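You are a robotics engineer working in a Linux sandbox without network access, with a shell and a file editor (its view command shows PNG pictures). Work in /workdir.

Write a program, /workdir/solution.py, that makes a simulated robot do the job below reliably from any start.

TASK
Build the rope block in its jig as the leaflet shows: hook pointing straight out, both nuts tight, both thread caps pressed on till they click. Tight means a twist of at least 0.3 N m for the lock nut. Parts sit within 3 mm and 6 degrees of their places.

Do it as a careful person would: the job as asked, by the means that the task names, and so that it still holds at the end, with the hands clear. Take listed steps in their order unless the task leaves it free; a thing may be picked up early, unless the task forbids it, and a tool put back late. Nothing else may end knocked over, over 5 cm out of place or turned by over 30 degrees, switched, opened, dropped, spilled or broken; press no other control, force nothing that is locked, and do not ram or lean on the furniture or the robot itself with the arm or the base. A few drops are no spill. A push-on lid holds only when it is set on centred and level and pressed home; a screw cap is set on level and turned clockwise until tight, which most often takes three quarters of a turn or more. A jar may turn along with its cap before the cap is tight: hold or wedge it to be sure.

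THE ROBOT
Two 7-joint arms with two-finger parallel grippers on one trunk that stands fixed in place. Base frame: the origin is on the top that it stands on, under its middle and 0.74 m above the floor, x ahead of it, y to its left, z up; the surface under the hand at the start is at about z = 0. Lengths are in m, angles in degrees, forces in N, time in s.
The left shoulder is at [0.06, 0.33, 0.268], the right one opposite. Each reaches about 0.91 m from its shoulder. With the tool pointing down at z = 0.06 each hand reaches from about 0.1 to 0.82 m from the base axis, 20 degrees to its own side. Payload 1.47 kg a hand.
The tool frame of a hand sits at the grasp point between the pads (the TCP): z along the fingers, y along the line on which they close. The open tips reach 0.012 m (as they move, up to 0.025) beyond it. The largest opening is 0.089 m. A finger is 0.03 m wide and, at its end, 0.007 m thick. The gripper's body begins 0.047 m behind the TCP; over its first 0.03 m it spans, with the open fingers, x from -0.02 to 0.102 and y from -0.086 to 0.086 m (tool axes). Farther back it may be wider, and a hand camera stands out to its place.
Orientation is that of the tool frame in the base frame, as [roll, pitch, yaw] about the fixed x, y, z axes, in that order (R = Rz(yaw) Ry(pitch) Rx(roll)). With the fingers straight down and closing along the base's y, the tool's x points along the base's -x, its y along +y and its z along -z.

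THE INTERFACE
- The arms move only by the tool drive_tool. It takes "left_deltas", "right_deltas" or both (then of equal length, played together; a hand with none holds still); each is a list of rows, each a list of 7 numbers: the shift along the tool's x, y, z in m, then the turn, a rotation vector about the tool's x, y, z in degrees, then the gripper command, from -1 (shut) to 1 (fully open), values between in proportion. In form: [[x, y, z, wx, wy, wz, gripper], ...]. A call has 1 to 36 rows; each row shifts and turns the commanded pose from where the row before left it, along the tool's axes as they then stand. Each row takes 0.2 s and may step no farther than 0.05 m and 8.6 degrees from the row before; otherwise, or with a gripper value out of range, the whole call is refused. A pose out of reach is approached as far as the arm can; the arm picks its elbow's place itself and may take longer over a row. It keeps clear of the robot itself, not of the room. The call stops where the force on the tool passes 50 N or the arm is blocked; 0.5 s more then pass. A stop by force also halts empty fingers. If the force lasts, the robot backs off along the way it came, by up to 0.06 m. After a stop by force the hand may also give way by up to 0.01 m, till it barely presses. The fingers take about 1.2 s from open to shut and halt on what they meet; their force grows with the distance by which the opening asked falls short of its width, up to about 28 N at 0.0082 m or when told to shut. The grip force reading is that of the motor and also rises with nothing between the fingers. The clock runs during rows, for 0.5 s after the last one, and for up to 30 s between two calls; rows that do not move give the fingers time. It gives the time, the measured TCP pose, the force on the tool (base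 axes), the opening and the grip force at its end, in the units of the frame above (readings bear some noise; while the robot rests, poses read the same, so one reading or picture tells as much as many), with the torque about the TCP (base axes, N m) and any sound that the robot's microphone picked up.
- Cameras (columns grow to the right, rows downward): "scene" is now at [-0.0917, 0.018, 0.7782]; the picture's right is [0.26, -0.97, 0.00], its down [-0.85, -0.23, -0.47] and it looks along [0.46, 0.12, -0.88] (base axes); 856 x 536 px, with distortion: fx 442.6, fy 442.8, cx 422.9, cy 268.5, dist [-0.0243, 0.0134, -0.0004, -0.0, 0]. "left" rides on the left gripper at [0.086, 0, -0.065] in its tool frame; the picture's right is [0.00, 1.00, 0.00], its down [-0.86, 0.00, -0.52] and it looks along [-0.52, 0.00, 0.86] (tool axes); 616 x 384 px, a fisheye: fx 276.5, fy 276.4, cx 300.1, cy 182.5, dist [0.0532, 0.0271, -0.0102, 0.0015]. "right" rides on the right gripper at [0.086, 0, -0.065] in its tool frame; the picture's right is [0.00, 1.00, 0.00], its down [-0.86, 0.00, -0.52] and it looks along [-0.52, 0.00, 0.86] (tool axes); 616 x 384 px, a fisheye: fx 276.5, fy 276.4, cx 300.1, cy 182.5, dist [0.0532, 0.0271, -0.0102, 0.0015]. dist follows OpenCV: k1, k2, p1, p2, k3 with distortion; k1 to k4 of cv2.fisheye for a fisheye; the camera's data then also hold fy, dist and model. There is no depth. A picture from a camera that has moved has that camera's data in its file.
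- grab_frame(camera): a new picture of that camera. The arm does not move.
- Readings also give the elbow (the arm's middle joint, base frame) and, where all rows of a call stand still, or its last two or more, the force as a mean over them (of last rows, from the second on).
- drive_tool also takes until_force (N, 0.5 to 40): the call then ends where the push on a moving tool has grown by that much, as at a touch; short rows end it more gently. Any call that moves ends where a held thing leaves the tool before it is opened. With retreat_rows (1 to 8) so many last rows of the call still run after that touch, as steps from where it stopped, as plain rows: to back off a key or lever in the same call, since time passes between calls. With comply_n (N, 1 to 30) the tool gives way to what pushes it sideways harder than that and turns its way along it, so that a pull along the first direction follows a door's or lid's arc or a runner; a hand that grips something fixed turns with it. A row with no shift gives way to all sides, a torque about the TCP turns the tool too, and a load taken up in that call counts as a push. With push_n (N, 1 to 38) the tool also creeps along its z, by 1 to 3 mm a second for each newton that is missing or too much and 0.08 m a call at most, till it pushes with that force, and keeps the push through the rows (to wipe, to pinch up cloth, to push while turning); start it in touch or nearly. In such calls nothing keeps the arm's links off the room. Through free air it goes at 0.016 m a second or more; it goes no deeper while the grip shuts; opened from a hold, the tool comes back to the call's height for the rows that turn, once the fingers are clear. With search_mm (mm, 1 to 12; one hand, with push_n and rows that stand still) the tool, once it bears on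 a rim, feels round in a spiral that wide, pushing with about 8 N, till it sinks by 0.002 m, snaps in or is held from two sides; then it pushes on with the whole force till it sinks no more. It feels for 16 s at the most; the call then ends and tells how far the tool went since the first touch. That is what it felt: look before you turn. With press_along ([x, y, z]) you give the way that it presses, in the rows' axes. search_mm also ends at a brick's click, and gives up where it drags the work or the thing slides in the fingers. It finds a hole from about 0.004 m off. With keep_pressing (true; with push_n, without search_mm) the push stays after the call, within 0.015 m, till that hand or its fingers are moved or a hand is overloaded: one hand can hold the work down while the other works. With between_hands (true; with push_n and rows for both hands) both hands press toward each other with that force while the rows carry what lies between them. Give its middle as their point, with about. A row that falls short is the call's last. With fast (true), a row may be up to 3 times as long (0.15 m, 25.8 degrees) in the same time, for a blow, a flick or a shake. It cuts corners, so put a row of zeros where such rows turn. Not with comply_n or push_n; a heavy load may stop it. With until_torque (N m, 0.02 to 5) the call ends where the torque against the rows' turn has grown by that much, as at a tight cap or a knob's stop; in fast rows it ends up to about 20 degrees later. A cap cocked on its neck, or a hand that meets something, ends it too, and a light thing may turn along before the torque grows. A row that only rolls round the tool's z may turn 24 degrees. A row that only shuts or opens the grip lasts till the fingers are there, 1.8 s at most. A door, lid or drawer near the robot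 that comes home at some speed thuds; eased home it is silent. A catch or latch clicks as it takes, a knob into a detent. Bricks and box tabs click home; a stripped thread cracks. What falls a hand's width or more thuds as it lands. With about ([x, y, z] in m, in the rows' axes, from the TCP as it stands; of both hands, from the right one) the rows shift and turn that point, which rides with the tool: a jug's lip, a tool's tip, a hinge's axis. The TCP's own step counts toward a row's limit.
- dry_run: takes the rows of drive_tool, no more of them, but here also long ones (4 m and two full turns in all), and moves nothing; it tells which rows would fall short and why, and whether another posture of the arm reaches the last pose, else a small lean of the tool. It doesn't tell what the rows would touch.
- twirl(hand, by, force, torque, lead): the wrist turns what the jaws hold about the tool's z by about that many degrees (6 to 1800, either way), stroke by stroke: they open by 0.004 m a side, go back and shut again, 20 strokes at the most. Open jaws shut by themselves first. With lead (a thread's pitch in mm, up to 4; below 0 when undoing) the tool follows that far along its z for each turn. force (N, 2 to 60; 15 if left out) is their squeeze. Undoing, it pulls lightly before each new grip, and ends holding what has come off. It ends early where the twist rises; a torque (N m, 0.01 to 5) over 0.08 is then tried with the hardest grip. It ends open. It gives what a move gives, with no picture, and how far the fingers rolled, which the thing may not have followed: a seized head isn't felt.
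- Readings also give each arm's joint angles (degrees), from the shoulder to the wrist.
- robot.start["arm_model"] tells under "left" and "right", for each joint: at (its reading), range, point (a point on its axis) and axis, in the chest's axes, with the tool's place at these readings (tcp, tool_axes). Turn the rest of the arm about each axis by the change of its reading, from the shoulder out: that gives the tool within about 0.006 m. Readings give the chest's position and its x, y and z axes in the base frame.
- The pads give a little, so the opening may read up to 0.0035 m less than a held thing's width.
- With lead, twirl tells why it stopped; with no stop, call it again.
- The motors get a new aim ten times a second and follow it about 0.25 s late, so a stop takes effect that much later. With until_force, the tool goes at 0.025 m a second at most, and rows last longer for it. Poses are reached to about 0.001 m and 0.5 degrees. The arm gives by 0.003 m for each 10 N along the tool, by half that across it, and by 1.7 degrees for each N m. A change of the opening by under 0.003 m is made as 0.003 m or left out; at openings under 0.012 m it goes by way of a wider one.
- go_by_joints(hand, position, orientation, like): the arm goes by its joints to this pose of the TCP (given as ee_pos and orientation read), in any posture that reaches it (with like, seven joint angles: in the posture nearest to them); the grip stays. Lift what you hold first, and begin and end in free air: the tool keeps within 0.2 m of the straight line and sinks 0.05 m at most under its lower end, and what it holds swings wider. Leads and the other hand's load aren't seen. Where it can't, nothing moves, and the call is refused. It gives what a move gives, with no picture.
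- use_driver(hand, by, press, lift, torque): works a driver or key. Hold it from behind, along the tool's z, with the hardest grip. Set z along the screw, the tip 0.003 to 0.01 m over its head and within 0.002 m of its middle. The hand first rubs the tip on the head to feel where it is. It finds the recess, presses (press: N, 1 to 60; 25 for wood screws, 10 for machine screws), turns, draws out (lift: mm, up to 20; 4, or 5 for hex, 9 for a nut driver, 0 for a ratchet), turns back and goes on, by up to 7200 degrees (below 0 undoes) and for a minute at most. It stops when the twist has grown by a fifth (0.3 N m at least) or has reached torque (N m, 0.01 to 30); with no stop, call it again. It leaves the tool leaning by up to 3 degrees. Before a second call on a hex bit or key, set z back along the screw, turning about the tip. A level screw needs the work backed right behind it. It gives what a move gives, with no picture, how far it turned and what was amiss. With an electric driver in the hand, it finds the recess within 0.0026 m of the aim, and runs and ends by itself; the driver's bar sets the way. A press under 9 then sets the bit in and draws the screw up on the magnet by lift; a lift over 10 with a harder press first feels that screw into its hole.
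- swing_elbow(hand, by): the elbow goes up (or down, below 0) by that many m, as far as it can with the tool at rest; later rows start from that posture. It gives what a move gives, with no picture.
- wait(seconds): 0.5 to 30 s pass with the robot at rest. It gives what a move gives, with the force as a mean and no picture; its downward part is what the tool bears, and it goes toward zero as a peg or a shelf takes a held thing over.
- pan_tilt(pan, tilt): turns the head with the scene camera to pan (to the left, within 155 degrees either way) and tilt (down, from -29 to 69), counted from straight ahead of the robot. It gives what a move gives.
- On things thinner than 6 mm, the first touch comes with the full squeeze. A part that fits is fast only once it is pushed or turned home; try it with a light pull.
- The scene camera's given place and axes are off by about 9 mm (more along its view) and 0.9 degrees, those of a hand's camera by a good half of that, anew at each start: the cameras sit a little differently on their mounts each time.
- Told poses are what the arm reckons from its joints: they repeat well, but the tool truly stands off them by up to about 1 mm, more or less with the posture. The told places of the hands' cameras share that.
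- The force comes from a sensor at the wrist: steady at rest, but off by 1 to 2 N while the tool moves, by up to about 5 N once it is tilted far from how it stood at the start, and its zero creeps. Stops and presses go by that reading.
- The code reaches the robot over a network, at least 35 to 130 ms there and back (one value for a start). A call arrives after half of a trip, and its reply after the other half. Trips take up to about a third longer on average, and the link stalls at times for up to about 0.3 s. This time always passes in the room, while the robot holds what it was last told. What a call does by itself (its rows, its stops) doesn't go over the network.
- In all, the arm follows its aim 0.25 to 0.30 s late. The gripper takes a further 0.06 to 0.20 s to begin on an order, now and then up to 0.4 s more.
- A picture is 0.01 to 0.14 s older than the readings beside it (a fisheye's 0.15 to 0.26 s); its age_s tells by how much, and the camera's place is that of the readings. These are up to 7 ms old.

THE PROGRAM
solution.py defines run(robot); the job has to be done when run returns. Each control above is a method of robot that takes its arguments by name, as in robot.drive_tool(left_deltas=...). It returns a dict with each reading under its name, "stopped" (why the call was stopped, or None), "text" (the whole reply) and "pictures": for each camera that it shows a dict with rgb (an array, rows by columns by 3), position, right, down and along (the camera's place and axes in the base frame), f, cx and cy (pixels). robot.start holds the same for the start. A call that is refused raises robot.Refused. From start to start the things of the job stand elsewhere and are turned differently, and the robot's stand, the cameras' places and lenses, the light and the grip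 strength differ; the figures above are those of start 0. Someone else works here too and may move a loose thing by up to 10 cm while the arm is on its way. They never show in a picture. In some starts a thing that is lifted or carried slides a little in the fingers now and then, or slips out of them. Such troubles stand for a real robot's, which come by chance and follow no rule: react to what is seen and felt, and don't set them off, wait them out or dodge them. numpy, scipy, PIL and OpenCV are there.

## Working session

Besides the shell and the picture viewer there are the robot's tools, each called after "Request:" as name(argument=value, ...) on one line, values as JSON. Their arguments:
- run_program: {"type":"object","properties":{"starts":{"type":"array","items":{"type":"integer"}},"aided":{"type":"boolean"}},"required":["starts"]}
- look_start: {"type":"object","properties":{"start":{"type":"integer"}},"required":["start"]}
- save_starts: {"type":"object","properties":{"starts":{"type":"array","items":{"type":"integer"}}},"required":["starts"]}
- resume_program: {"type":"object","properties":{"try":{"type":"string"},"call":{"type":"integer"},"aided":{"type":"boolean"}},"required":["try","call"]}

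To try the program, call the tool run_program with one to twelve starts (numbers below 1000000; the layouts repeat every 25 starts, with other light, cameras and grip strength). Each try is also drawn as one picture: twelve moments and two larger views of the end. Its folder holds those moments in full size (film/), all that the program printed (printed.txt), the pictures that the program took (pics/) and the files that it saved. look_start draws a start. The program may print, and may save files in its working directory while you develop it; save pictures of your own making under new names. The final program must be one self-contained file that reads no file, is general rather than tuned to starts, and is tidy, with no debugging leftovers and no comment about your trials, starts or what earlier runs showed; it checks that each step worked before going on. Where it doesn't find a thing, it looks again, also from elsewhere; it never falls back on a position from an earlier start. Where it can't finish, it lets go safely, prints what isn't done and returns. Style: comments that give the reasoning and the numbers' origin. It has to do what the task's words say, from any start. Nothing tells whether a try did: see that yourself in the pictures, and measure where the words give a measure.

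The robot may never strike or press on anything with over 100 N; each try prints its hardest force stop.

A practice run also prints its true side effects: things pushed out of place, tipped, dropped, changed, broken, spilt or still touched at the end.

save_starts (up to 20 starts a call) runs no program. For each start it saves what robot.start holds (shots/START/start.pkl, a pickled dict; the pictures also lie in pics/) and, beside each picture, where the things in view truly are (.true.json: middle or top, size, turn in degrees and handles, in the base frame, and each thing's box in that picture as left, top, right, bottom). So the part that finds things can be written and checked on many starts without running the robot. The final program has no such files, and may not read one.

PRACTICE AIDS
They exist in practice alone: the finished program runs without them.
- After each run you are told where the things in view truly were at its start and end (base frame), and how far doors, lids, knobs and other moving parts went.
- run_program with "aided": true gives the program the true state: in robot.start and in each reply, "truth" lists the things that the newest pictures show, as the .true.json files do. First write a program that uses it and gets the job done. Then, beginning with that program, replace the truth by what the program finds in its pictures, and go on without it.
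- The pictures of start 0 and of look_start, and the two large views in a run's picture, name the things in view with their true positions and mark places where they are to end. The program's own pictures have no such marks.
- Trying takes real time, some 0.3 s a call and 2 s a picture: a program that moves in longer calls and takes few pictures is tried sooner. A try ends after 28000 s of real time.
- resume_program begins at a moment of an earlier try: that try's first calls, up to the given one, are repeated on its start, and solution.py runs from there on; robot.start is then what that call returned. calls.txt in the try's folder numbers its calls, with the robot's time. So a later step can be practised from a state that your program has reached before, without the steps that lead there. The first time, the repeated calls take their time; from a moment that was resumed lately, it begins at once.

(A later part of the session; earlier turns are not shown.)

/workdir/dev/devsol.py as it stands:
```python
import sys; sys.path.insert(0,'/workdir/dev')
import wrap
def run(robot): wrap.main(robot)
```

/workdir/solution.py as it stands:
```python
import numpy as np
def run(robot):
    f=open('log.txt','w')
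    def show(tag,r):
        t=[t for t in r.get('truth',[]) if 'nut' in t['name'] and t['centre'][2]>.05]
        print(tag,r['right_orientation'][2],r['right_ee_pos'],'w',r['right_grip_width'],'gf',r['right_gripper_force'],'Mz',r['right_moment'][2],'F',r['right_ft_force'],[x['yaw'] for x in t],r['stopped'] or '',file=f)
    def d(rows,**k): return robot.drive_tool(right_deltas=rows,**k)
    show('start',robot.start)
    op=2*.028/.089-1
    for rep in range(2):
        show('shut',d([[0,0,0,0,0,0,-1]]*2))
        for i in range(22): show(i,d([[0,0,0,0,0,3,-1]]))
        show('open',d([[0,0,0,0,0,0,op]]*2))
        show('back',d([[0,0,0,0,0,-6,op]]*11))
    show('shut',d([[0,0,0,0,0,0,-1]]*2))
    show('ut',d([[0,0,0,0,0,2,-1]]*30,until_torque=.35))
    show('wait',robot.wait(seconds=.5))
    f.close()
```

View /tmp/m_a.png

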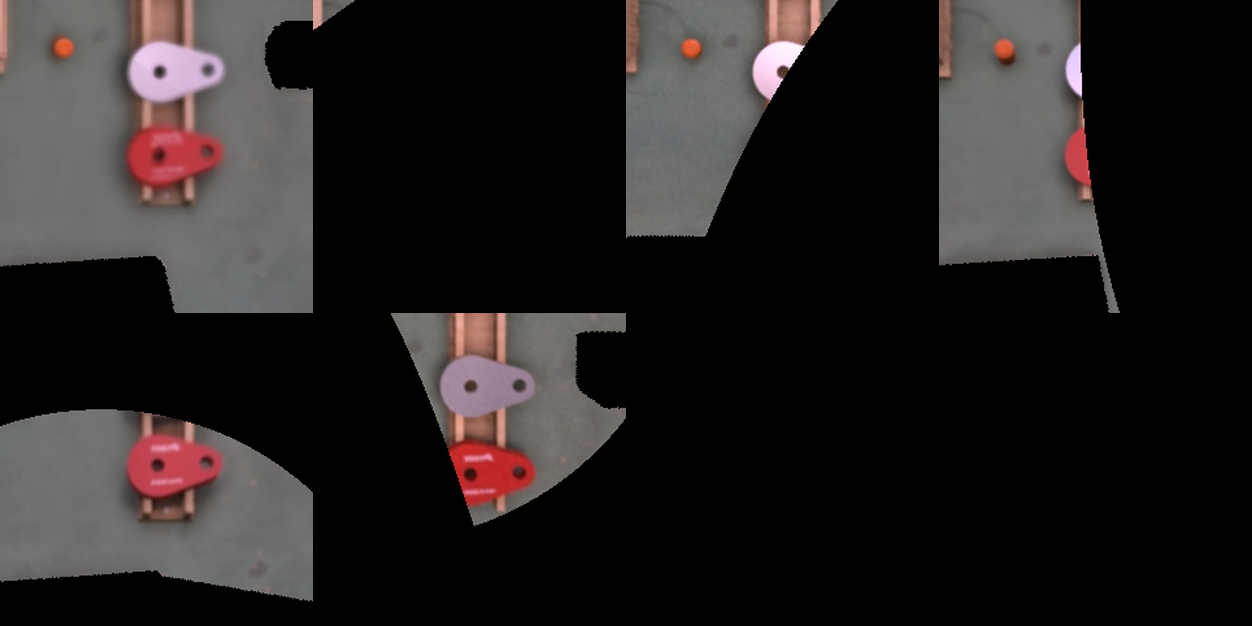

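```bash
cd /workdir && cp dev/devsol.py solution.py && wc -l src/*.py && cat src/a_head.py src/b_view.py src/c_hand.py
```

```text
   76 src/a_head.py
  157 src/b_view.py
  168 src/c_hand.py
  177 src/d_parts.py
  192 src/e_find.py
  196 src/f_bench.py
  139 src/g_move.py
  558 src/h_job.py
 1663 total
import copy
import functools
import itertools
import math
import re
from dataclasses import dataclass

import cv2
import numpy as np
from scipy.ndimage import map_coordinates
from scipy.optimize import least_squares
from scipy.spatial.transform import Rotation


class Trouble(Exception):
    """A step did not work out; the message says what was seen or felt."""


class Stuck(Exception):
    """The job cannot be finished, and another try would not help."""


# --------------------------------------------------------------------------
# Frames. A pose is a pair (place, axes) of a 3-vector and a 3 x 3 matrix.
# --------------------------------------------------------------------------

UP = np.array([0.0, 0.0, 1.0])


def wrap(angle, period=360.0):
    return (angle + period / 2) % period - period / 2


def heading(angle):
    return np.array([math.cos(math.radians(angle)), math.sin(math.radians(angle))])


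def bearing(vector):
    return math.degrees(math.atan2(vector[1], vector[0]))


def turn(axis, angle):
    return Rotation.from_euler(axis, angle, degrees=True).as_matrix()


def flat_pose(xy, z, yaw=0.0):
    return np.array([xy[0], xy[1], z], float), turn("z", yaw)


def compose(a, b):
    return a[0] + a[1] @ b[0], a[1] @ b[1]


def invert(pose):
    return -pose[1].T @ pose[0], pose[1].T


def apply(pose, points):
    return np.asarray(points, float) @ pose[1].T + pose[0]


def raised(pose, height):
    return pose[0] + height * UP, pose[1]


def tool_axes(yaw, lean=0.0):
    """Fingers down, the hand camera looking toward `yaw`.

    A positive lean swings the fingers that way too, which lowers the camera's side.
    """
    return turn("z", yaw) @ turn("y", -lean) @ np.diag([-1.0, 1.0, -1.0])


def yaw_and_lean(axes):
    yaw = bearing(axes[:, 1]) - 90.0
    return yaw, math.degrees(math.atan2(axes[:2, 2] @ heading(yaw), -axes[2, 2]))


# --------------------------------------------------------------------------
# Pictures
# --------------------------------------------------------------------------

def finger_boxes(opening):
    """Both fingers as boxes in the tool's frame (low corner, high corner).

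    Seen by the hand's own camera, a finger is 8 mm thick for its last 17 mm and 12 mm
    up to 42 mm; above that its links flare out to the body.
    """
    tip, inner = tip_reach(opening), opening / 2
    boxes = []
    for low, high, thickness in ((0, 0.017, 0.008), (0.017, 0.042, 0.012),
                                 (0.042, 0.054, 0.024), (0.054, 0.072, 0.042)):
        outer = min(inner + thickness, 0.086)
        boxes.append(((-0.0155, inner, tip - high), (0.0155, outer, tip - low)))
        boxes.append(((-0.0155, -outer, tip - high), (0.0155, -inner, tip - low)))
    return boxes


def box_points(low, high, spacing):
    """Points on the surface of a box, about `spacing` apart."""
    axes = [np.linspace(a, b, max(2, math.ceil((b - a) / spacing) + 1)) for a, b in zip(low, high)]
    grid = np.stack(np.meshgrid(*axes), -1).reshape(-1, 3)
    return grid[(np.isclose(grid, low) | np.isclose(grid, high)).any(1)]


def sample(image, pixels):
    """The image's values at pixels given as (..., 2); beyond the border, the border's."""
    at = pixels.reshape(len(pixels), -1, 2).astype(np.float32)
    values = cv2.remap(image, at, None, cv2.INTER_LINEAR, borderMode=cv2.BORDER_REPLICATE)
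    return values.reshape(pixels.shape[:-1] + image.shape[2:])


class View:
    """One fisheye picture of a hand camera with the tool's pose at that moment."""

    def __init__(self, hand, picture):
        self.hand, self.tool, self.opening = hand, hand.pose(), hand.reading("grip_width")
        self.focal = np.array([picture["f"], picture["fy"]], float)
        self.middle = np.array([picture["cx"], picture["cy"]], float)
        self.distortion = np.array(picture["dist"], float)
        self.rgb = cv2.GaussianBlur(picture["rgb"].astype(np.float32), (0, 0), 0.7)
        self.tone = self.against_table()

    def camera(self, mount=None):
        return compose(self.tool, mount or self.hand.mount)

    def project(self, points, mount=None):
        """Pixels (column, row) of points in the base frame; the model is that of cv2.fisheye."""
        q = apply(invert(self.camera(mount)), points)
        radius = np.maximum(np.hypot(q[..., 0], q[..., 1]), 1e-9)
        angle = np.minimum(np.arctan2(radius, q[..., 2]), 1.4)      # the lens ends before 80 degrees
        bent = angle * np.polyval([*self.distortion[::-1], 1.0], angle ** 2)
        return q[..., :2] * (bent / radius)[..., None] * self.focal + self.middle

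    def against_table(self):
        """The picture divided by the table's colour around each place.

        Exposure, colour cast and shading differ from camera to camera; this way the green
        table reads (1, 1, 1) everywhere and every part has a fixed colour.
        """
        rgb = self.rgb + 4.0                                       # keeps black pixels finite
        red, blue = np.log(rgb[..., 0] / rgb[..., 1]), np.log(rgb[..., 2] / rgb[..., 1])
        # Only the ground in front of the robot is sampled, since the wall is greenish too.
        ground = np.stack(np.meshgrid(np.arange(0, 0.75, 0.005), np.arange(-0.4, 0.45, 0.005), [0.0]), -1)
        column, row = np.round(self.project(ground.reshape(-1, 3))).astype(int).T
        seen = (row >= 0) & (row < rgb.shape[0]) & (column >= 0) & (column < rgb.shape[1])
        a, b = red[row[seen], column[seen]], blue[row[seen], column[seen]]
        green = (a + b < -0.18) & (a < 0.12) & (b > -0.6)
        if green.sum() > 150:
            self.hand.table_hue = np.median(a[green]), np.median(b[green])
        a, b = self.hand.table_hue
        table = (np.hypot(red - a, blue - b) < 0.07) & (rgb[..., 1] > 45)
        small = [cv2.resize(image.astype(np.float32), None, fx=0.125, fy=0.125, interpolation=cv2.INTER_AREA)
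                 for image in (table * rgb[..., 1], table)]
        overall = small[0].sum() / small[1].sum() if table.any() else 125.0
        light, weight = (cv2.GaussianBlur(image, (0, 0), 3) for image in small)
        level = cv2.resize((light + 0.01 * overall) / (weight + 0.01), rgb.shape[1::-1])
        return rgb / (level[..., None] * np.exp([a, 0.0, b]).astype(np.float32))

    def unhidden(self, solids=(), margin=3):
        """Mask of the pixels that neither the fingers nor the given convex point sets cover."""
        mask = np.zeros(self.rgb.shape[:2], np.uint8)
        fingers = [apply(self.tool, box_points(*box, 0.015)) for box in finger_boxes(self.opening)]
        for points in [*fingers, *solids]:
            cv2.fillConvexPoly(mask, cv2.convexHull(np.round(self.project(points)).astype(np.int32)), 1)
        mask = cv2.dilate(mask, np.ones((2 * margin + 1,) * 2, np.uint8))
        mask[:3], mask[-40:], mask[:, :25], mask[:, -25:] = 1, 1, 1, 1   # the rim, and the hand's body
        return (1 - mask).astype(np.float32)

    def trace(self, pose, points, tangents, mount=None):
        """Pixels and unit normals of edge points that are given in a shape's frame."""
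        pixels = self.project(apply(pose, points), mount)
        along = self.project(apply(pose, points + 1e-4 * tangents), mount) - pixels
        return pixels, along[:, ::-1] * [1, -1] / (np.linalg.norm(along, axis=1)[:, None] + 1e-12)

    def slope(self, pixels, normals):
        """How fast the colour changes across an edge, in grey levels a pixel."""
        return sample(self.rgb, pixels + 0.5 * normals) - sample(self.rgb, pixels - 0.5 * normals)

    def edges_near(self, pixels, normals, window):
        """Offset along each normal to the nearest strong colour edge, and that edge's strength."""
        steps = np.arange(-2.5 * window, 2.5 * window + 0.1, 0.25)
        along = normals[:, ::-1] * [1, -1]
        line = pixels[:, None] + normals[:, None] * steps[:, None]
        slope = sum(self.slope(line + k * along[:, None], normals[:, None]) for k in (-1, 0, 1))
        slope = np.linalg.norm(slope, axis=-1) / 3
        peak = np.zeros_like(slope, bool)
        peak[:, 1:-1] = (slope[:, 1:-1] >= slope[:, :-2]) & (slope[:, 1:-1] >= slope[:, 2:])
        merit = peak * np.sqrt(slope) * np.exp(-0.5 * (steps / window) ** 2)
        best = np.clip(merit.argmax(1), 2, len(steps) - 3)
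        before, top, after = (slope[np.arange(len(best)), best + k] for k in (-2, 0, 2))
        fine = np.clip(0.25 * (after - before) / np.maximum(2 * top - before - after, 1e-6), -0.25, 0.25)
        return steps[best] + fine, top * peak.any(1)


def fit_edges(views, masks, outline, place, spread, windows=(4.0, 2.0, 1.2, 1.0)):
    """Fits a shape's edges to pictures.

    The unknowns x start at 0 and are expected within `spread`. `place(x)` gives the shape's
    pose and the camera's mount (None for the known one); `outline(x, eye)` gives edge points
    and tangents in the shape's frame for a camera at `eye`. Returns x and the share of the
    edge points that found an edge within a pixel.
    """
    spread = np.array(spread, float)
    x = np.zeros(len(spread))
    for window in windows:
        marks = []
        pose, mount = place(x)
        for view, mask in zip(views, masks):
            eye = apply(invert(pose), view.camera(mount)[0])
            points, tangents = outline(x, eye)
            if not len(points):
                continue
            pixels, normals = view.trace(pose, points, tangents, mount)
            keep = sample(mask, pixels) > 0.5
            if keep.any():
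                offset, strength = view.edges_near(pixels[keep], normals[keep], window)
                # Grain gives slopes up to about 3 grey levels a pixel; 12 is a clean edge.
                marks.append((view, eye, keep, pixels[keep] + offset[:, None] * normals[keep],
                              normals[keep], np.clip((strength - 3) / 9, 0, 1)))
        if not marks:
            return x, 0.0
        weights = np.concatenate([mark[-1] for mark in marks])

        def misses(x):
            pose, mount = place(x)
            return np.concatenate([
                ((view.project(apply(pose, outline(x, eye)[0][keep]), mount) - found) * normals).sum(1)
                for view, eye, keep, found, normals, _ in marks])

        x = spread * least_squares(lambda u: np.r_[misses(u * spread) * weights, 0.5 * u], x / spread,
                                   loss="cauchy", f_scale=0.4 * window, max_nfev=15).x
    return x, float(np.mean((np.abs(misses(x)) < 1.0) & (weights > 0.15)))


# --------------------------------------------------------------------------
# One arm
# --------------------------------------------------------------------------

FULL_OPENING = 0.089
HIGH = 0.35          # clears the leaflet (0.265) even if a move by the joints sinks by 0.05


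def tip_reach(opening):
    """How far the fingertips stand beyond the TCP; they swing on an arc (felt on the table)."""
    return float(np.interp(opening, [0.0, 0.022, 0.033, 0.045, 0.056, 0.067, 0.089],
                           [0.0252, 0.0254, 0.025, 0.024, 0.022, 0.0198, 0.0124]))


class Hand:
    """Moves one arm, keeps track of its commanded pose and takes its pictures."""

    def __init__(self, robot, name):
        self.robot, self.name = robot, name
        self.side = 1 if name == "left" else -1
        self.reply = robot.start
        self.shoulder = (np.array(robot.start["chest position"])
                         + np.array(robot.start["arm_model"][name]["point"][0]))
        self.aim = self.pose()
        self.opening = self.reading("grip_width")
        picture = robot.start["pictures"][name]
        axes = np.column_stack([picture[key] for key in ("right", "down", "along")])
        told = np.array(picture["position"], float), Rotation.from_matrix(axes).as_matrix()
        self.mount = compose(invert(self.aim), told)      # the camera in the tool's frame
        self.table_hue = (-0.15, -0.22)                   # log of red and of blue over green

    def reading(self, key):
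        return self.reply[f"{self.name}_{key}"]

    def pose(self):
        return (np.array(self.reading("ee_pos"), float),
                Rotation.from_euler("xyz", self.reading("orientation"), degrees=True).as_matrix())

    def rows(self, poses):
        grip = float(np.clip(2 * self.opening / FULL_OPENING - 1, -1, 1))
        rows, before = [], self.aim
        for pose in poses:
            shift, axes = compose(invert(before), pose)
            rows.append([*map(float, shift),
                         *map(float, Rotation.from_matrix(axes).as_rotvec(degrees=True)), grip])
            before = pose
        return rows

    def line(self, goal, start=None, step=0.03):
        """Poses along a straight way, none farther apart than one row may go."""
        place, axes = start or self.aim
        twist = Rotation.from_matrix(axes.T @ goal[1]).as_rotvec(degrees=True)
        count = max(1, math.ceil(np.linalg.norm(goal[0] - place) / step),
                    math.ceil(np.linalg.norm(twist) / 8))
        return [(place + (goal[0] - place) * u,
                 axes @ Rotation.from_rotvec(twist * u, degrees=True).as_matrix())
                for u in np.arange(1, count + 1) / count]

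    def polar(self, pose):
        """Radius and azimuth about the shoulder, height, wrist roll and lean of a tool pose.

        The roll is 0 with the camera looking back at the shoulder; joint 7 follows it.
        """
        offset = pose[0][:2] - self.shoulder[:2]
        yaw, lean = yaw_and_lean(pose[1])
        return np.array([np.linalg.norm(offset), bearing(offset), pose[0][2],
                         wrap(yaw - bearing(offset) - 180), lean])

    def from_polar(self, radius, azimuth, z, roll, lean):
        xy = self.shoulder[:2] + radius * heading(azimuth)
        return np.array([*xy, z]), tool_axes(roll + azimuth + 180, lean)

    def arc(self, goal, start=None):
        """Poses along an arc round the shoulder, which never winds joint 7 past its ends."""
        a, b = self.polar(start or self.aim), self.polar(goal)
        d = b - a
        length = math.hypot(d[0], max(a[0], b[0]) * math.radians(d[1]), d[2])
        count = max(1, math.ceil(length / 0.035), math.ceil(math.hypot(d[1] + d[3], d[4]) / 8))
        return [self.from_polar(*(a + d * u)) for u in np.arange(1, count) / count] + [goal]

    def arm(self, pose, swing=0.0):
        """Wrist and elbow for a tool pose, the elbow `swing` degrees aside; None if out of reach.

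        The lengths are those of robot.start["arm_model"].
        """
        upper, fore, along = 0.2977, 0.3512, pose[1][:, 2]
        flange = pose[0] - 0.247 * along
        inward = np.cross(along, np.cross(self.shoulder - flange, along))
        wrist = flange + 0.076 * inward / np.linalg.norm(inward)
        length = np.linalg.norm(wrist - self.shoulder)
        if not 0.113 < length < 0.637:            # the folded and the stretched elbow
            return None
        line = (wrist - self.shoulder) / length
        aside = np.cross(UP, line) / np.linalg.norm(line[:2])
        out = (upper ** 2 + length ** 2 - fore ** 2) / (2 * length)
        radius = math.sqrt(upper ** 2 - out ** 2)
        cos, sin = heading(swing)
        return wrist, self.shoulder + out * line + radius * (cos * np.cross(line, aside) + sin * aside)

    def reaches(self, pose):
        """Whether the pose is in reach with joint 7 (175 degrees either way) well within its range."""
        return abs(self.polar(pose)[3]) <= 158 and self.arm(pose) is not None

    def can_follow(self, poses):
        """Asks the robot, which also knows its joints' ranges and its own body."""
        some = [poses[i] for i in np.unique(np.linspace(0, len(poses) - 1, 36).round().astype(int))]
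        try:
            reply = self.robot.dry_run(**{f"{self.name}_deltas": self.rows(some)})
        except self.robot.Refused:
            return False
        return f"{self.name} hand would fall short" not in reply

    def follow(self, poses, rest=0, **options):
        """Drives through the poses. Returns why the robot stopped early, or None."""
        poses = list(poses) + [poses[-1]] * rest
        for first in range(0, len(poses), 36):
            part = poses[first:first + 36]
            self.reply = self.robot.drive_tool(**{f"{self.name}_deltas": self.rows(part)}, **options)
            before, self.aim = self.aim, part[-1]
            stopped = self.reply["stopped"]
            if stopped and "row's line" in stopped:       # a touch: the aim stays on the straight way
                way = self.aim[0] - before[0]
                share = (self.pose()[0] - before[0]) @ way / max(way @ way, 1e-12)
                self.aim = before[0] + share * way, self.aim[1]
            elif stopped:
                self.aim = self.pose()
            if stopped:
                return stopped
        return None

    def move(self, poses, rest=0):
        """A move through free air, which has to arrive."""
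        stopped = self.follow(poses, rest)
        if stopped or np.linalg.norm(self.pose()[0] - self.aim[0]) > 0.004:
            self.aim = self.pose()
            raise Trouble(f"the {self.name} arm did not arrive: {stopped or 'it fell short'}")

    def lift(self, z):
        if z > self.aim[0][2]:
            self.move(self.line(raised(self.aim, z - self.aim[0][2]), step=0.02))

    def lower(self, goal, force):
        """Goes down gently until the goal or a touch; returns the height still missing."""
        self.follow(self.line(goal, step=0.004), until_force=force)
        return self.pose()[0][2] - goal[0][2]

    def grip(self, opening):
        """Opens or shuts the fingers where they are; returns the opening that they reach."""
        self.opening = opening
        self.follow([self.aim], rest=1)
        return self.reading("grip_width")

    def unfold(self, goal):
        """Goes to a high pose by the joints, which puts the elbow straight above the arm."""
        _, azimuth, _, roll, _ = self.polar(goal)
        self.reply = self.robot.go_by_joints(
            hand=self.name, position=[float(v) for v in goal[0]],
            orientation=[float(v) for v in Rotation.from_matrix(goal[1]).as_euler("xyz", degrees=True)],
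            like=[float(v) for v in (-self.side * azimuth, -25, 0, 135, 0, 70, self.side * roll)])
        self.aim = self.pose() if self.reply["stopped"] else goal
        if self.reply["stopped"]:
            raise Trouble(f"the {self.name} arm did not arrive: {self.reply['stopped']}")

    def look(self):
        self.reply = self.robot.wait(seconds=0.5)         # a picture is up to 0.26 s old
        return View(self, self.robot.grab_frame(camera=self.name)["pictures"][self.name])
```

```bash
cd /workdir && cat src/d_parts.py src/e_find.py
```

```text
# --------------------------------------------------------------------------
# The parts' shapes, measured in calibrated close-ups. Each has its origin on the underside,
# in the middle of its (main) hole; x runs toward a plate's small hole, the hook's bend or a
# flat of the nut.
# --------------------------------------------------------------------------

PIN_GAP = 0.046
PIN_SHOULDER, PIN_TOP = 0.074, 0.096     # the pins are 12 mm thick up to the first, then 10 mm
BORE = 0.0064                            # radius of the holes that go over the pins
BIG_END, SMALL_END = 0.029, 0.015        # radii of the plates' teardrop
JIG_TOP, RAIL_TOP = 0.012, 0.014         # the pinned plate lies flush with the jig's board

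# The hook's bar: x, y and radius along its middle line, which lies 7.5 mm up.
HOOK_BAR = np.array([(14.1, -0.3, 5.8), (26.2, 0.8, 6.2), (46.1, 18.6, 6.8), (59.3, 20.6, 6.9),
                     (71.0, 12.7, 7.6), (75.2, 0.4, 7.6), (70.7, -12.9, 6.9), (60.0, -20.1, 5.5),
                     (48.0, -21.5, 3.9), (39.6, -25.2, 1.7)]) / 1000


def circle(radius, z, x=0.0, count=36):
    """Points and tangents of a level circle; the tangents run counter-clockwise."""
    angle = (np.arange(count) + 0.5) * 2 * np.pi / count
    out = np.column_stack([np.cos(angle), np.sin(angle), 0 * angle])
    return out * radius + [x, 0, z], np.cross(UP, out)


def polygon(corners, z, spacing):
    """Evenly spaced points and tangents along a closed level polygon."""
    closed = np.vstack([corners, corners[:1]])
    length = np.r_[0, np.cumsum(np.linalg.norm(np.diff(closed, axis=0), axis=1))]
    count = round(length[-1] / spacing)
    at = (np.arange(count) + 0.5) * length[-1] / count
    here, ahead = (np.column_stack([*(np.interp(s, length, c) for c in closed.T), 0 * at + z])
                   for s in (at, at + 1e-5))
    return here, (ahead - here) / np.linalg.norm(ahead - here, axis=1)[:, None]


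def teardrop(grow=0.0):
    """Corners of the plates' outline, counter-clockwise."""
    flank = math.degrees(math.acos((BIG_END - SMALL_END) / PIN_GAP))
    big = [(BIG_END + grow) * heading(a) for a in np.linspace(flank, 360 - flank, 60)]
    small = [(SMALL_END + grow) * heading(a) + [PIN_GAP, 0] for a in np.linspace(-flank, flank, 30)]
    return np.array(big + small)


def joined(*edges):
    return np.vstack([edge[0] for edge in edges]), np.vstack([edge[1] for edge in edges])


def walled(edge, height, eye):
    """A prism's top rim, and its bottom rim where the camera at `eye` sees the wall."""
    points, tangents = edge
    facing = (np.cross(tangents, UP) * (eye - points)).sum(1) > 0
    return joined(edge, (points[facing] - height * UP, tangents[facing]))


def hook_bar(shares):
    """Middle points, directions and radii of the hook's bar at these shares of each stretch."""
    steps = np.diff(HOOK_BAR, axis=0)
    at = np.vstack([HOOK_BAR[:-1] + share * steps for share in shares])
    along = np.tile(steps * [1, 1, 0], (len(shares), 1))
    return at * [1, 1, 0] + 0.0075 * UP, along / np.linalg.norm(along, axis=1)[:, None], at[:, 2:]


def hook_edges(eye):
    middle, along, radius = hook_bar((0.25, 0.42, 0.58, 0.75))
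    aside = np.cross(along, eye - middle)
    aside *= radius / np.linalg.norm(aside, axis=1)[:, None]
    return joined(circle(0.015, 0.015), circle(0.0099, 0.015), (middle + aside, along), (middle - aside, -along))


def pin_edges(eye, main_from, hook_from):
    """The edges of both pins, each above the height from which it is bare."""
    edges = []
    for x, bare in ((0.0, main_from), (PIN_GAP, hook_from)):
        if bare > PIN_TOP:
            continue
        toward = eye[:2] - [x, 0]
        for radius, low, high in ((0.006, 0.0, PIN_SHOULDER), (0.0049, PIN_SHOULDER, PIN_TOP)):
            z = np.arange(max(low + 0.002, bare + 0.004), high - 0.002, 0.0025)
            grazing = math.degrees(math.acos(min(1.0, radius / np.linalg.norm(toward))))
            for side in (1, -1):
                xy = radius * heading(bearing(toward) + side * grazing) + [x, 0]
                edges.append((np.column_stack([0 * z + xy[0], 0 * z + xy[1], z]), np.outer(0 * z + side, UP)))
        rim, tangents = circle(0.0049, PIN_TOP - 0.001, x, 24)       # under the chamfered end
        far = np.cross(tangents, UP)[:, :2] @ toward < 0
        edges += [circle(0.0037, PIN_TOP + 0.0007, x, 16), (rim[far], tangents[far])]
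    return joined(*edges)


def ring(inner, outer, x=0.0):
    """Points that fill a level ring."""
    return np.vstack([circle(r, 0, x, 24)[0] for r in np.linspace(inner, outer, 3)])


@dataclass(eq=False)
class Kind:
    name: str
    radius: float           # of the round end, by which all but the hook are gripped
    height: float
    edges: object           # eye -> edge points and tangents
    colours: tuple          # (colour, inner radius, outer radius, least share) round the hole
    tail: tuple = ()        # (colour, points, least share) that tell how it is turned
    foot: float = 0.0       # height at which it lies ready
    tip_rise: float = 0.002     # the fingertips' height above its underside in a grip

    def discs(self):
        """Its footprint as circles (x, y, radius)."""
        if self is HOOK:
            middle, _, radius = hook_bar((0.0, 0.5))
            return [(0, 0, self.radius), *np.hstack([middle[:, :2], radius])]
        if self.tail:
            return [(PIN_GAP * u, 0, BIG_END + (SMALL_END - BIG_END) * u) for u in (0, 0.35, 0.7, 1)]
        return [(0, 0, self.radius * (1.15 if self is NUT else 1))]

    def points(self):
        return np.vstack([circle(radius, z, x, 12)[0] + [0, y, 0]
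                          for x, y, radius in self.discs() for z in (0, self.height)])

    def turns(self):
        """The turns to try when its edges are sought: any for a nut, a few degrees for the rest."""
        return range(-30, 30, 10) if self is NUT else range(-6, 7, 2) if self.tail else (0,)

    def width(self):
        return 0.0135 if self is HOOK else 2 * self.radius

    def opening(self):
        """The hook's eye and tip leave little room beside its shank."""
        return self.width() + (0.008 if self is HOOK else 0.014)


def round_kind(name, radius, height, rims, colours, **more):
    edge = joined(*(circle(*rim) for rim in rims))
    return Kind(name, radius, height, lambda eye: edge, colours, **more)


def plate_kind(name, height, foot, colour, least, around, grow=0.0):
    edge = joined(polygon(teardrop(grow), height, 0.003), *(circle(BORE, height, x, 24) for x in (0, PIN_GAP)))
    inside, outside = (polygon(teardrop(grow + by), 0, 0.004)[0] for by in (-0.003, 0.004))
    return Kind(name, BIG_END, height, lambda eye: edge,
                ((colour, 0.010, 0.027, least), ("no " + colour, 0.031, 0.036, 0.55), around),
                ((colour, inside[inside[:, 0] > 0.02], least), ("no " + colour, outside[outside[:, 0] > 0.02], 0.6)),
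                foot, 0.0005)


def leaflet_edges(eye):
    """The lower and the side edges of the A3 leaflet, which leans back by 27 degrees."""
    points, tangents = polygon(np.array([(-0.21, 0), (0.21, 0), (0.21, 0.297), (-0.21, 0.297)]), 0, 0.01)
    axes = turn("x", 63)
    keep = (points[:, 1] < 0.2) & (eye @ axes[:, 2] > 0.03)
    return points[keep] @ axes.T, tangents[keep] @ axes.T


SHEAVE = round_kind("sheave", 0.028, 0.016, ((0.028, 0.0154), (0.0109, 0.016), (BORE, 0.016)),
                    (("grey", 0.015, 0.026, 0.7), ("brass", 0.0075, 0.0105, 0.35), ("bench", 0.034, 0.04, 0.25)))
SPACER = round_kind("spacer", 0.011, 0.016, ((0.0108, 0.016), (BORE, 0.016)),
                    (("black", 0.007, 0.0105, 0.6), ("dark", 0.0, 0.007, 0.7), ("no black", 0.014, 0.018, 0.6),
                     ("bench", 0.018, 0.024, 0.45)), tip_rise=0.004)
BUSH = round_kind("brass bush", 0.0095, 0.016, ((0.009, 0.016), (BORE, 0.016)),
                  (("brass", 0.007, 0.0088, 0.45), ("dark", 0.0, 0.004, 0.6), ("no yellow", 0.011, 0.015, 0.85),
                   ("bench", 0.013, 0.019, 0.45)), tip_rise=0.004)
CAP = round_kind("thread cap", 0.009, 0.015, ((0.009, 0.0135),),
                 (("orange", 0.0, 0.008, 0.7), ("no orange", 0.011, 0.015, 0.6), ("bench", 0.017, 0.022, 0.35)),
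                 tip_rise=0.003)
NUT_EDGE = joined(polygon(np.array([0.0098 * heading(a) for a in range(30, 390, 60)]), 0.012, 0.0016),
                  circle(0.005, 0.012, count=24))
NUT = Kind("lock nut", 0.0085, 0.012, lambda eye: NUT_EDGE,
           (("grey", 0.006, 0.008, 0.55), ("dark", 0.0, 0.003, 0.2), ("no grey", 0.012, 0.015, 0.6),
            ("bench", 0.013, 0.018, 0.3)))
HOOK = Kind("hook", 0.015, 0.015, hook_edges,
            (("yellow", 0.0112, 0.014, 0.5), ("no yellow", 0.0, 0.008, 0.7), ("no yellow", 0.018, 0.022, 0.65)),
            (("yellow", hook_bar((0.25, 0.75))[0] * [1, 1, 0], 0.7),), tip_rise=0.001)
DIVIDER = plate_kind("divider plate", 0.004, RAIL_TOP, "grey", 0.6, ("bench", 0.034, 0.046, 0.4))
TOP_PLATE = plate_kind("top plate", 0.006, RAIL_TOP, "red", 0.6, ("bench", 0.034, 0.046, 0.4))
# The pins hide some of the pinned plate, and the edge of its pocket adds 1.3 mm.
PINNED_PLATE = plate_kind("pinned plate", JIG_TOP, 0.0, "red", 0.45, ("wood", 0.034, 0.046, 0.6), grow=0.0013)


# --------------------------------------------------------------------------
# Finding things in a picture
# --------------------------------------------------------------------------

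def ramp(values, zero, one):
    return np.clip((values - zero) / (one - zero), 0, 1)


def colours_of(tone):
    """How much each place looks like each material, from 0 to 1.

    The bounds lie between the materials' colours as measured under changing light, in logs
    relative to the table (light, red, blue): steel (-0.1 to 0.8, 0.13, 0.19), black plastic
    (-0.8, 0.14, 0.16), brass (-0.1, 0.3, -0.4), yellow (0.3, 0.3, -1.0), orange (-0.2, 0.85,
    -0.6), red (-0.7, 1.1, 0.1), wood (0.27, 0.31, -0.09).
    """
    light = np.log(tone[..., 1])
    red, blue = np.log(tone[..., 0]) - light, np.log(tone[..., 2]) - light
    table = ramp(np.hypot(red, blue), 0.12, 0.06)
    grey = ramp(blue, 0.04, 0.11) * ramp(red, 0.32, 0.22) * ramp(light, -0.45, -0.25)
    wood = ramp(np.hypot(red - 0.31, blue + 0.09), 0.16, 0.08) * ramp(light, -0.6, -0.3)
    return {
        "table": table, "grey": grey, "wood": wood, "bench": np.maximum(table, wood),
        "paper": ramp(red, 0.08, 0.14) * ramp(red, 0.45, 0.35) * ramp(light, 0.05, 0.2) * ramp(blue, 0.0, 0.06),
        "dark": ramp(light, -0.1, -0.5),
        "black": ramp(light, -0.35, -0.55) * ramp(red, 0.4, 0.3) * ramp(blue, -0.1, 0.03),
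        "brass": ramp(blue, -0.1, -0.22) * ramp(red, 0.08, 0.18) * ramp(red, 0.6, 0.45) * ramp(light, -0.7, -0.45),
        "yellow": ramp(blue, -0.4, -0.6) * ramp(red, 0.6, 0.45) * ramp(light, -0.2, 0.0),
        "orange": ramp(red, 0.45, 0.6) * ramp(blue, -0.15, -0.3),
        "red": ramp(red, 0.45, 0.6) * ramp(blue, -0.2, -0.08),
        "blue": ramp(blue, 0.45, 0.65) * ramp(red, 0.0, -0.2),
    }


class Map:
    """Pictures redrawn as one view from straight above, true to scale at the parts' height."""

    def __init__(self, low, high, cell, level=0.015):
        self.corner, self.cell, self.level = np.asarray(low, float), cell, level
        x, y = np.meshgrid(np.arange(low[0], high[0], cell), np.arange(low[1], high[1], cell))
        self.points = np.dstack([x, y, 0 * x + level]).astype(np.float32)
        self.total, self.weight = np.zeros(self.points.shape, np.float32), np.zeros(x.shape, np.float32)
        self.colours = None

    def add(self, view, solids=(), slant=55):
        """Close and steep views count most; none is used beyond `slant` degrees from the vertical."""
        eye = view.camera()[0]
        low, high = (np.maximum(0, (eye[:2] + s * 1.45 * eye[2] - self.corner) / self.cell).astype(int)
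                     for s in (-1, 1))
        part = np.s_[low[1]:high[1], low[0]:high[0]]
        if self.weight[part].size:
            distance = np.linalg.norm(self.points[part] - eye, axis=-1)
            steep = (eye[2] - self.level) / distance
            pixels = view.project(self.points[part])
            usable = sample(view.unhidden(solids), pixels) * (steep > heading(slant)[0])
            weight = usable * steep ** 12 / distance ** 2
            self.total[part] += weight[..., None] * sample(view.tone, pixels)
            self.weight[part] += weight
        self.colours = None
        return self

    def colour(self, name):
        if self.colours is None:
            seen = (self.weight > 0).astype(np.float32)
            tone = (self.total + 1e-9) / (self.weight[..., None] + 1e-9)
            self.colours = {key: share * seen for key, share in colours_of(tone).items()} | {"seen": seen}
        return self.colours["seen"] - self.colours[name[3:]] if name.startswith("no ") else self.colours[name]

    def ring_share(self, colour, inner, outer):
        half = math.ceil(outer / self.cell) + 1
        radius = np.hypot(*np.mgrid[-half:half + 1, -half:half + 1]) * self.cell
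        kernel = np.clip(np.minimum(radius - inner, outer - radius) / self.cell + 0.5, 0, 1)
        return cv2.filter2D(self.colour(colour), -1, kernel / kernel.sum(), borderType=cv2.BORDER_CONSTANT)

    def cells(self, points):
        return (points[..., :2] - self.corner) / self.cell

    def shows(self, part):
        """Whether the map covers a part's place, with enough around it to find it there."""
        around = np.vstack([part.kind.points(), circle(part.kind.radius + 0.015, 0)[0]])
        cells = self.cells(apply(part.pose, around))
        inside = (cells > 0).all() and (cells < np.array(self.weight.shape[::-1]) - 1).all()
        return inside and sample(self.colour("seen"), cells).min() > 0.5

    def find(self, kind):
        """The places where the kind's colours are seen, as (score, pose), the best first."""
        score = np.float32(1)
        for colour, inner, outer, least in kind.colours:
            share = self.ring_share(colour, inner, outer)
            score = score * share * (share >= least)
        found = []
        for _ in range(10):
            row, column = np.unravel_index(score.argmax(), score.shape)
            best, xy, yaw = float(score[row, column]), self.points[row, column, :2], 0.0
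            if best <= 0:
                break
            cv2.circle(score, (int(column), int(row)), round(1.6 * kind.radius / self.cell), 0, -1)
            if kind.tail:
                yaws = np.arange(0, 360, 2.0)
                fits = np.ones(len(yaws))
                for colour, points, least in kind.tail:
                    turned = np.array([apply(flat_pose(xy, 0, a), points) for a in yaws])
                    share = sample(self.colour(colour), self.cells(turned)).mean(1)
                    fits *= share * (share >= least)
                best, yaw = best * fits.max(), bearing(sum(heading(a) for a in yaws[fits >= 0.95 * fits.max()]))
            if best > 0:
                found.append((best ** (1 / len(kind.colours + kind.tail)), flat_pose(xy, kind.foot, yaw)))
        return sorted(found, key=lambda item: -item[0])

    def find_leaflet(self, jig):
        """The leaflet's lower edge: 0.42 m of paper with table before it, facing the jig.

        Returns the pose of the edge's middle, its y pointing back, or None.
        """
        half = math.ceil(0.27 / self.cell)
        y, x = np.mgrid[-half:half + 1, -half:half + 1] * self.cell
        best, pose = 0.25, None
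        for yaw in range(0, 360, 2):
            u, v = (x * c + y * s for c, s in (heading(yaw), heading(yaw + 90)))
            score = (self.points[..., :2] - jig[0][:2]) @ heading(yaw + 90) > 0.1
            for colour, patch in (("paper", (abs(u) < 0.21) & (abs(v - 0.015) < 0.01)),
                                  ("table", (abs(u) < 0.21) & (abs(v + 0.017) < 0.01)),
                                  ("no paper", (abs(abs(u) - 0.235) < 0.02) & (abs(v - 0.005) < 0.015))):
                score = score * cv2.filter2D(self.colour(colour), -1, patch / patch.sum())
            if score.max() > best:
                best, pose = score.max(), flat_pose(self.points.reshape(-1, 3)[score.argmax()], 0, yaw)
        return pose


def close_up(view, solids=()):
    """The map of one picture, at about its own resolution and up to 46 degrees from the vertical."""
    eye = view.camera()[0]
    return Map(eye[:2] - 1.05 * eye[2], eye[:2] + 1.05 * eye[2], min(eye[2] / 220, 0.0015)).add(view, solids, 46)


def fit_level(views, masks, edges, pose, spread, windows):
    """Fits the place and turn of a shape that lies level; returns its pose and the fit's share."""
    def place(x):
        return compose(pose, flat_pose(x, 0, x[2])), None

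    x, share = fit_edges(views, masks, lambda x, eye: edges(eye), place, [spread[0], *spread], windows)
    return place(x)[0], share


def locate(views, masks, edges, pose, reach, turns):
    """As `fit_level`, for a shape within `reach` of a pose and turned from it by one of `turns`.

    Rims and bores lie so close together that a fit could settle on the wrong ones, so it
    begins from the point of a grid where the whole outline lies best on edges.
    """
    steps = np.arange(-reach, reach + 1e-6, 0.0005)
    shifts = np.array([(x, y, 0) for x in steps for y in steps if math.hypot(x, y) <= reach]) @ pose[1].T
    starts = []
    for yaw in turns:
        start, score = compose(pose, flat_pose((0, 0), 0, yaw)), np.zeros(len(shifts))
        for view, mask in zip(views, masks):
            points, tangents = edges(apply(invert(start), view.camera()[0]))
            pixels, normals = view.trace(start, points, tangents)
            slope = view.slope(view.project(apply(start, points) + shifts[:, None]), normals)
            score += np.tanh(np.linalg.norm(slope, axis=-1) / 12) @ sample(mask, pixels)
        starts.append((score.max(), (start[0] + shifts[score.argmax()], start[1])))
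    start = max(starts, key=lambda item: item[0])[1]
    return fit_level(views, masks, edges, start, (0.001, 3.0 if len(turns) > 1 else 1e-3), (1.5, 1.0, 1.0))


def calibrate(views, jig):
    """Fits the camera's mount and the pinned plate's pose to pictures from all round the jig.

    The told mount is off by several millimetres, while the bores leave 0.4 mm of play. The
    plate's outline gives a first fit; the pins' tips, 84 mm higher, then fix the rest.
    """
    hand = views[0].hand
    # The mount's error shifts the plate another way in each picture, so the mean place is near the truth.
    seen = [pose for view in views for _, pose in close_up(view).find(PINNED_PLATE)[:1]
            if math.dist(pose[0], jig[0]) < 0.03]
    if seen:
        jig = flat_pose(np.mean([pose[0] for pose in seen], axis=0), 0, bearing(sum(pose[1][:, 0] for pose in seen)))
    rim = polygon(teardrop(0.0013), JIG_TOP, 0.002)
    for edges, spread, windows in (
            (lambda x, eye: rim, (0.006, 1.0, 0.01, 5.0), (12, 6, 3, 1.5, 1)),
            (lambda x, eye: joined(rim, pin_edges(eye, JIG_TOP + 0.004, JIG_TOP + 0.004)),
             (0.003, 0.5, 0.002, 1.0), (2, 1.5, 1, 1))):
        def place(x, jig=jig, mount=hand.mount):
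            return (compose(jig, flat_pose(x[6:8], 0, x[8])),
                    compose(mount, (x[:3], Rotation.from_rotvec(x[3:6], degrees=True).as_matrix())))

        x, share = fit_edges(views, [view.unhidden(margin=12) for view in views], edges, place,
                             np.repeat(spread, (3, 3, 2, 1)), windows)
        jig, hand.mount = place(x)
    return jig, share
```

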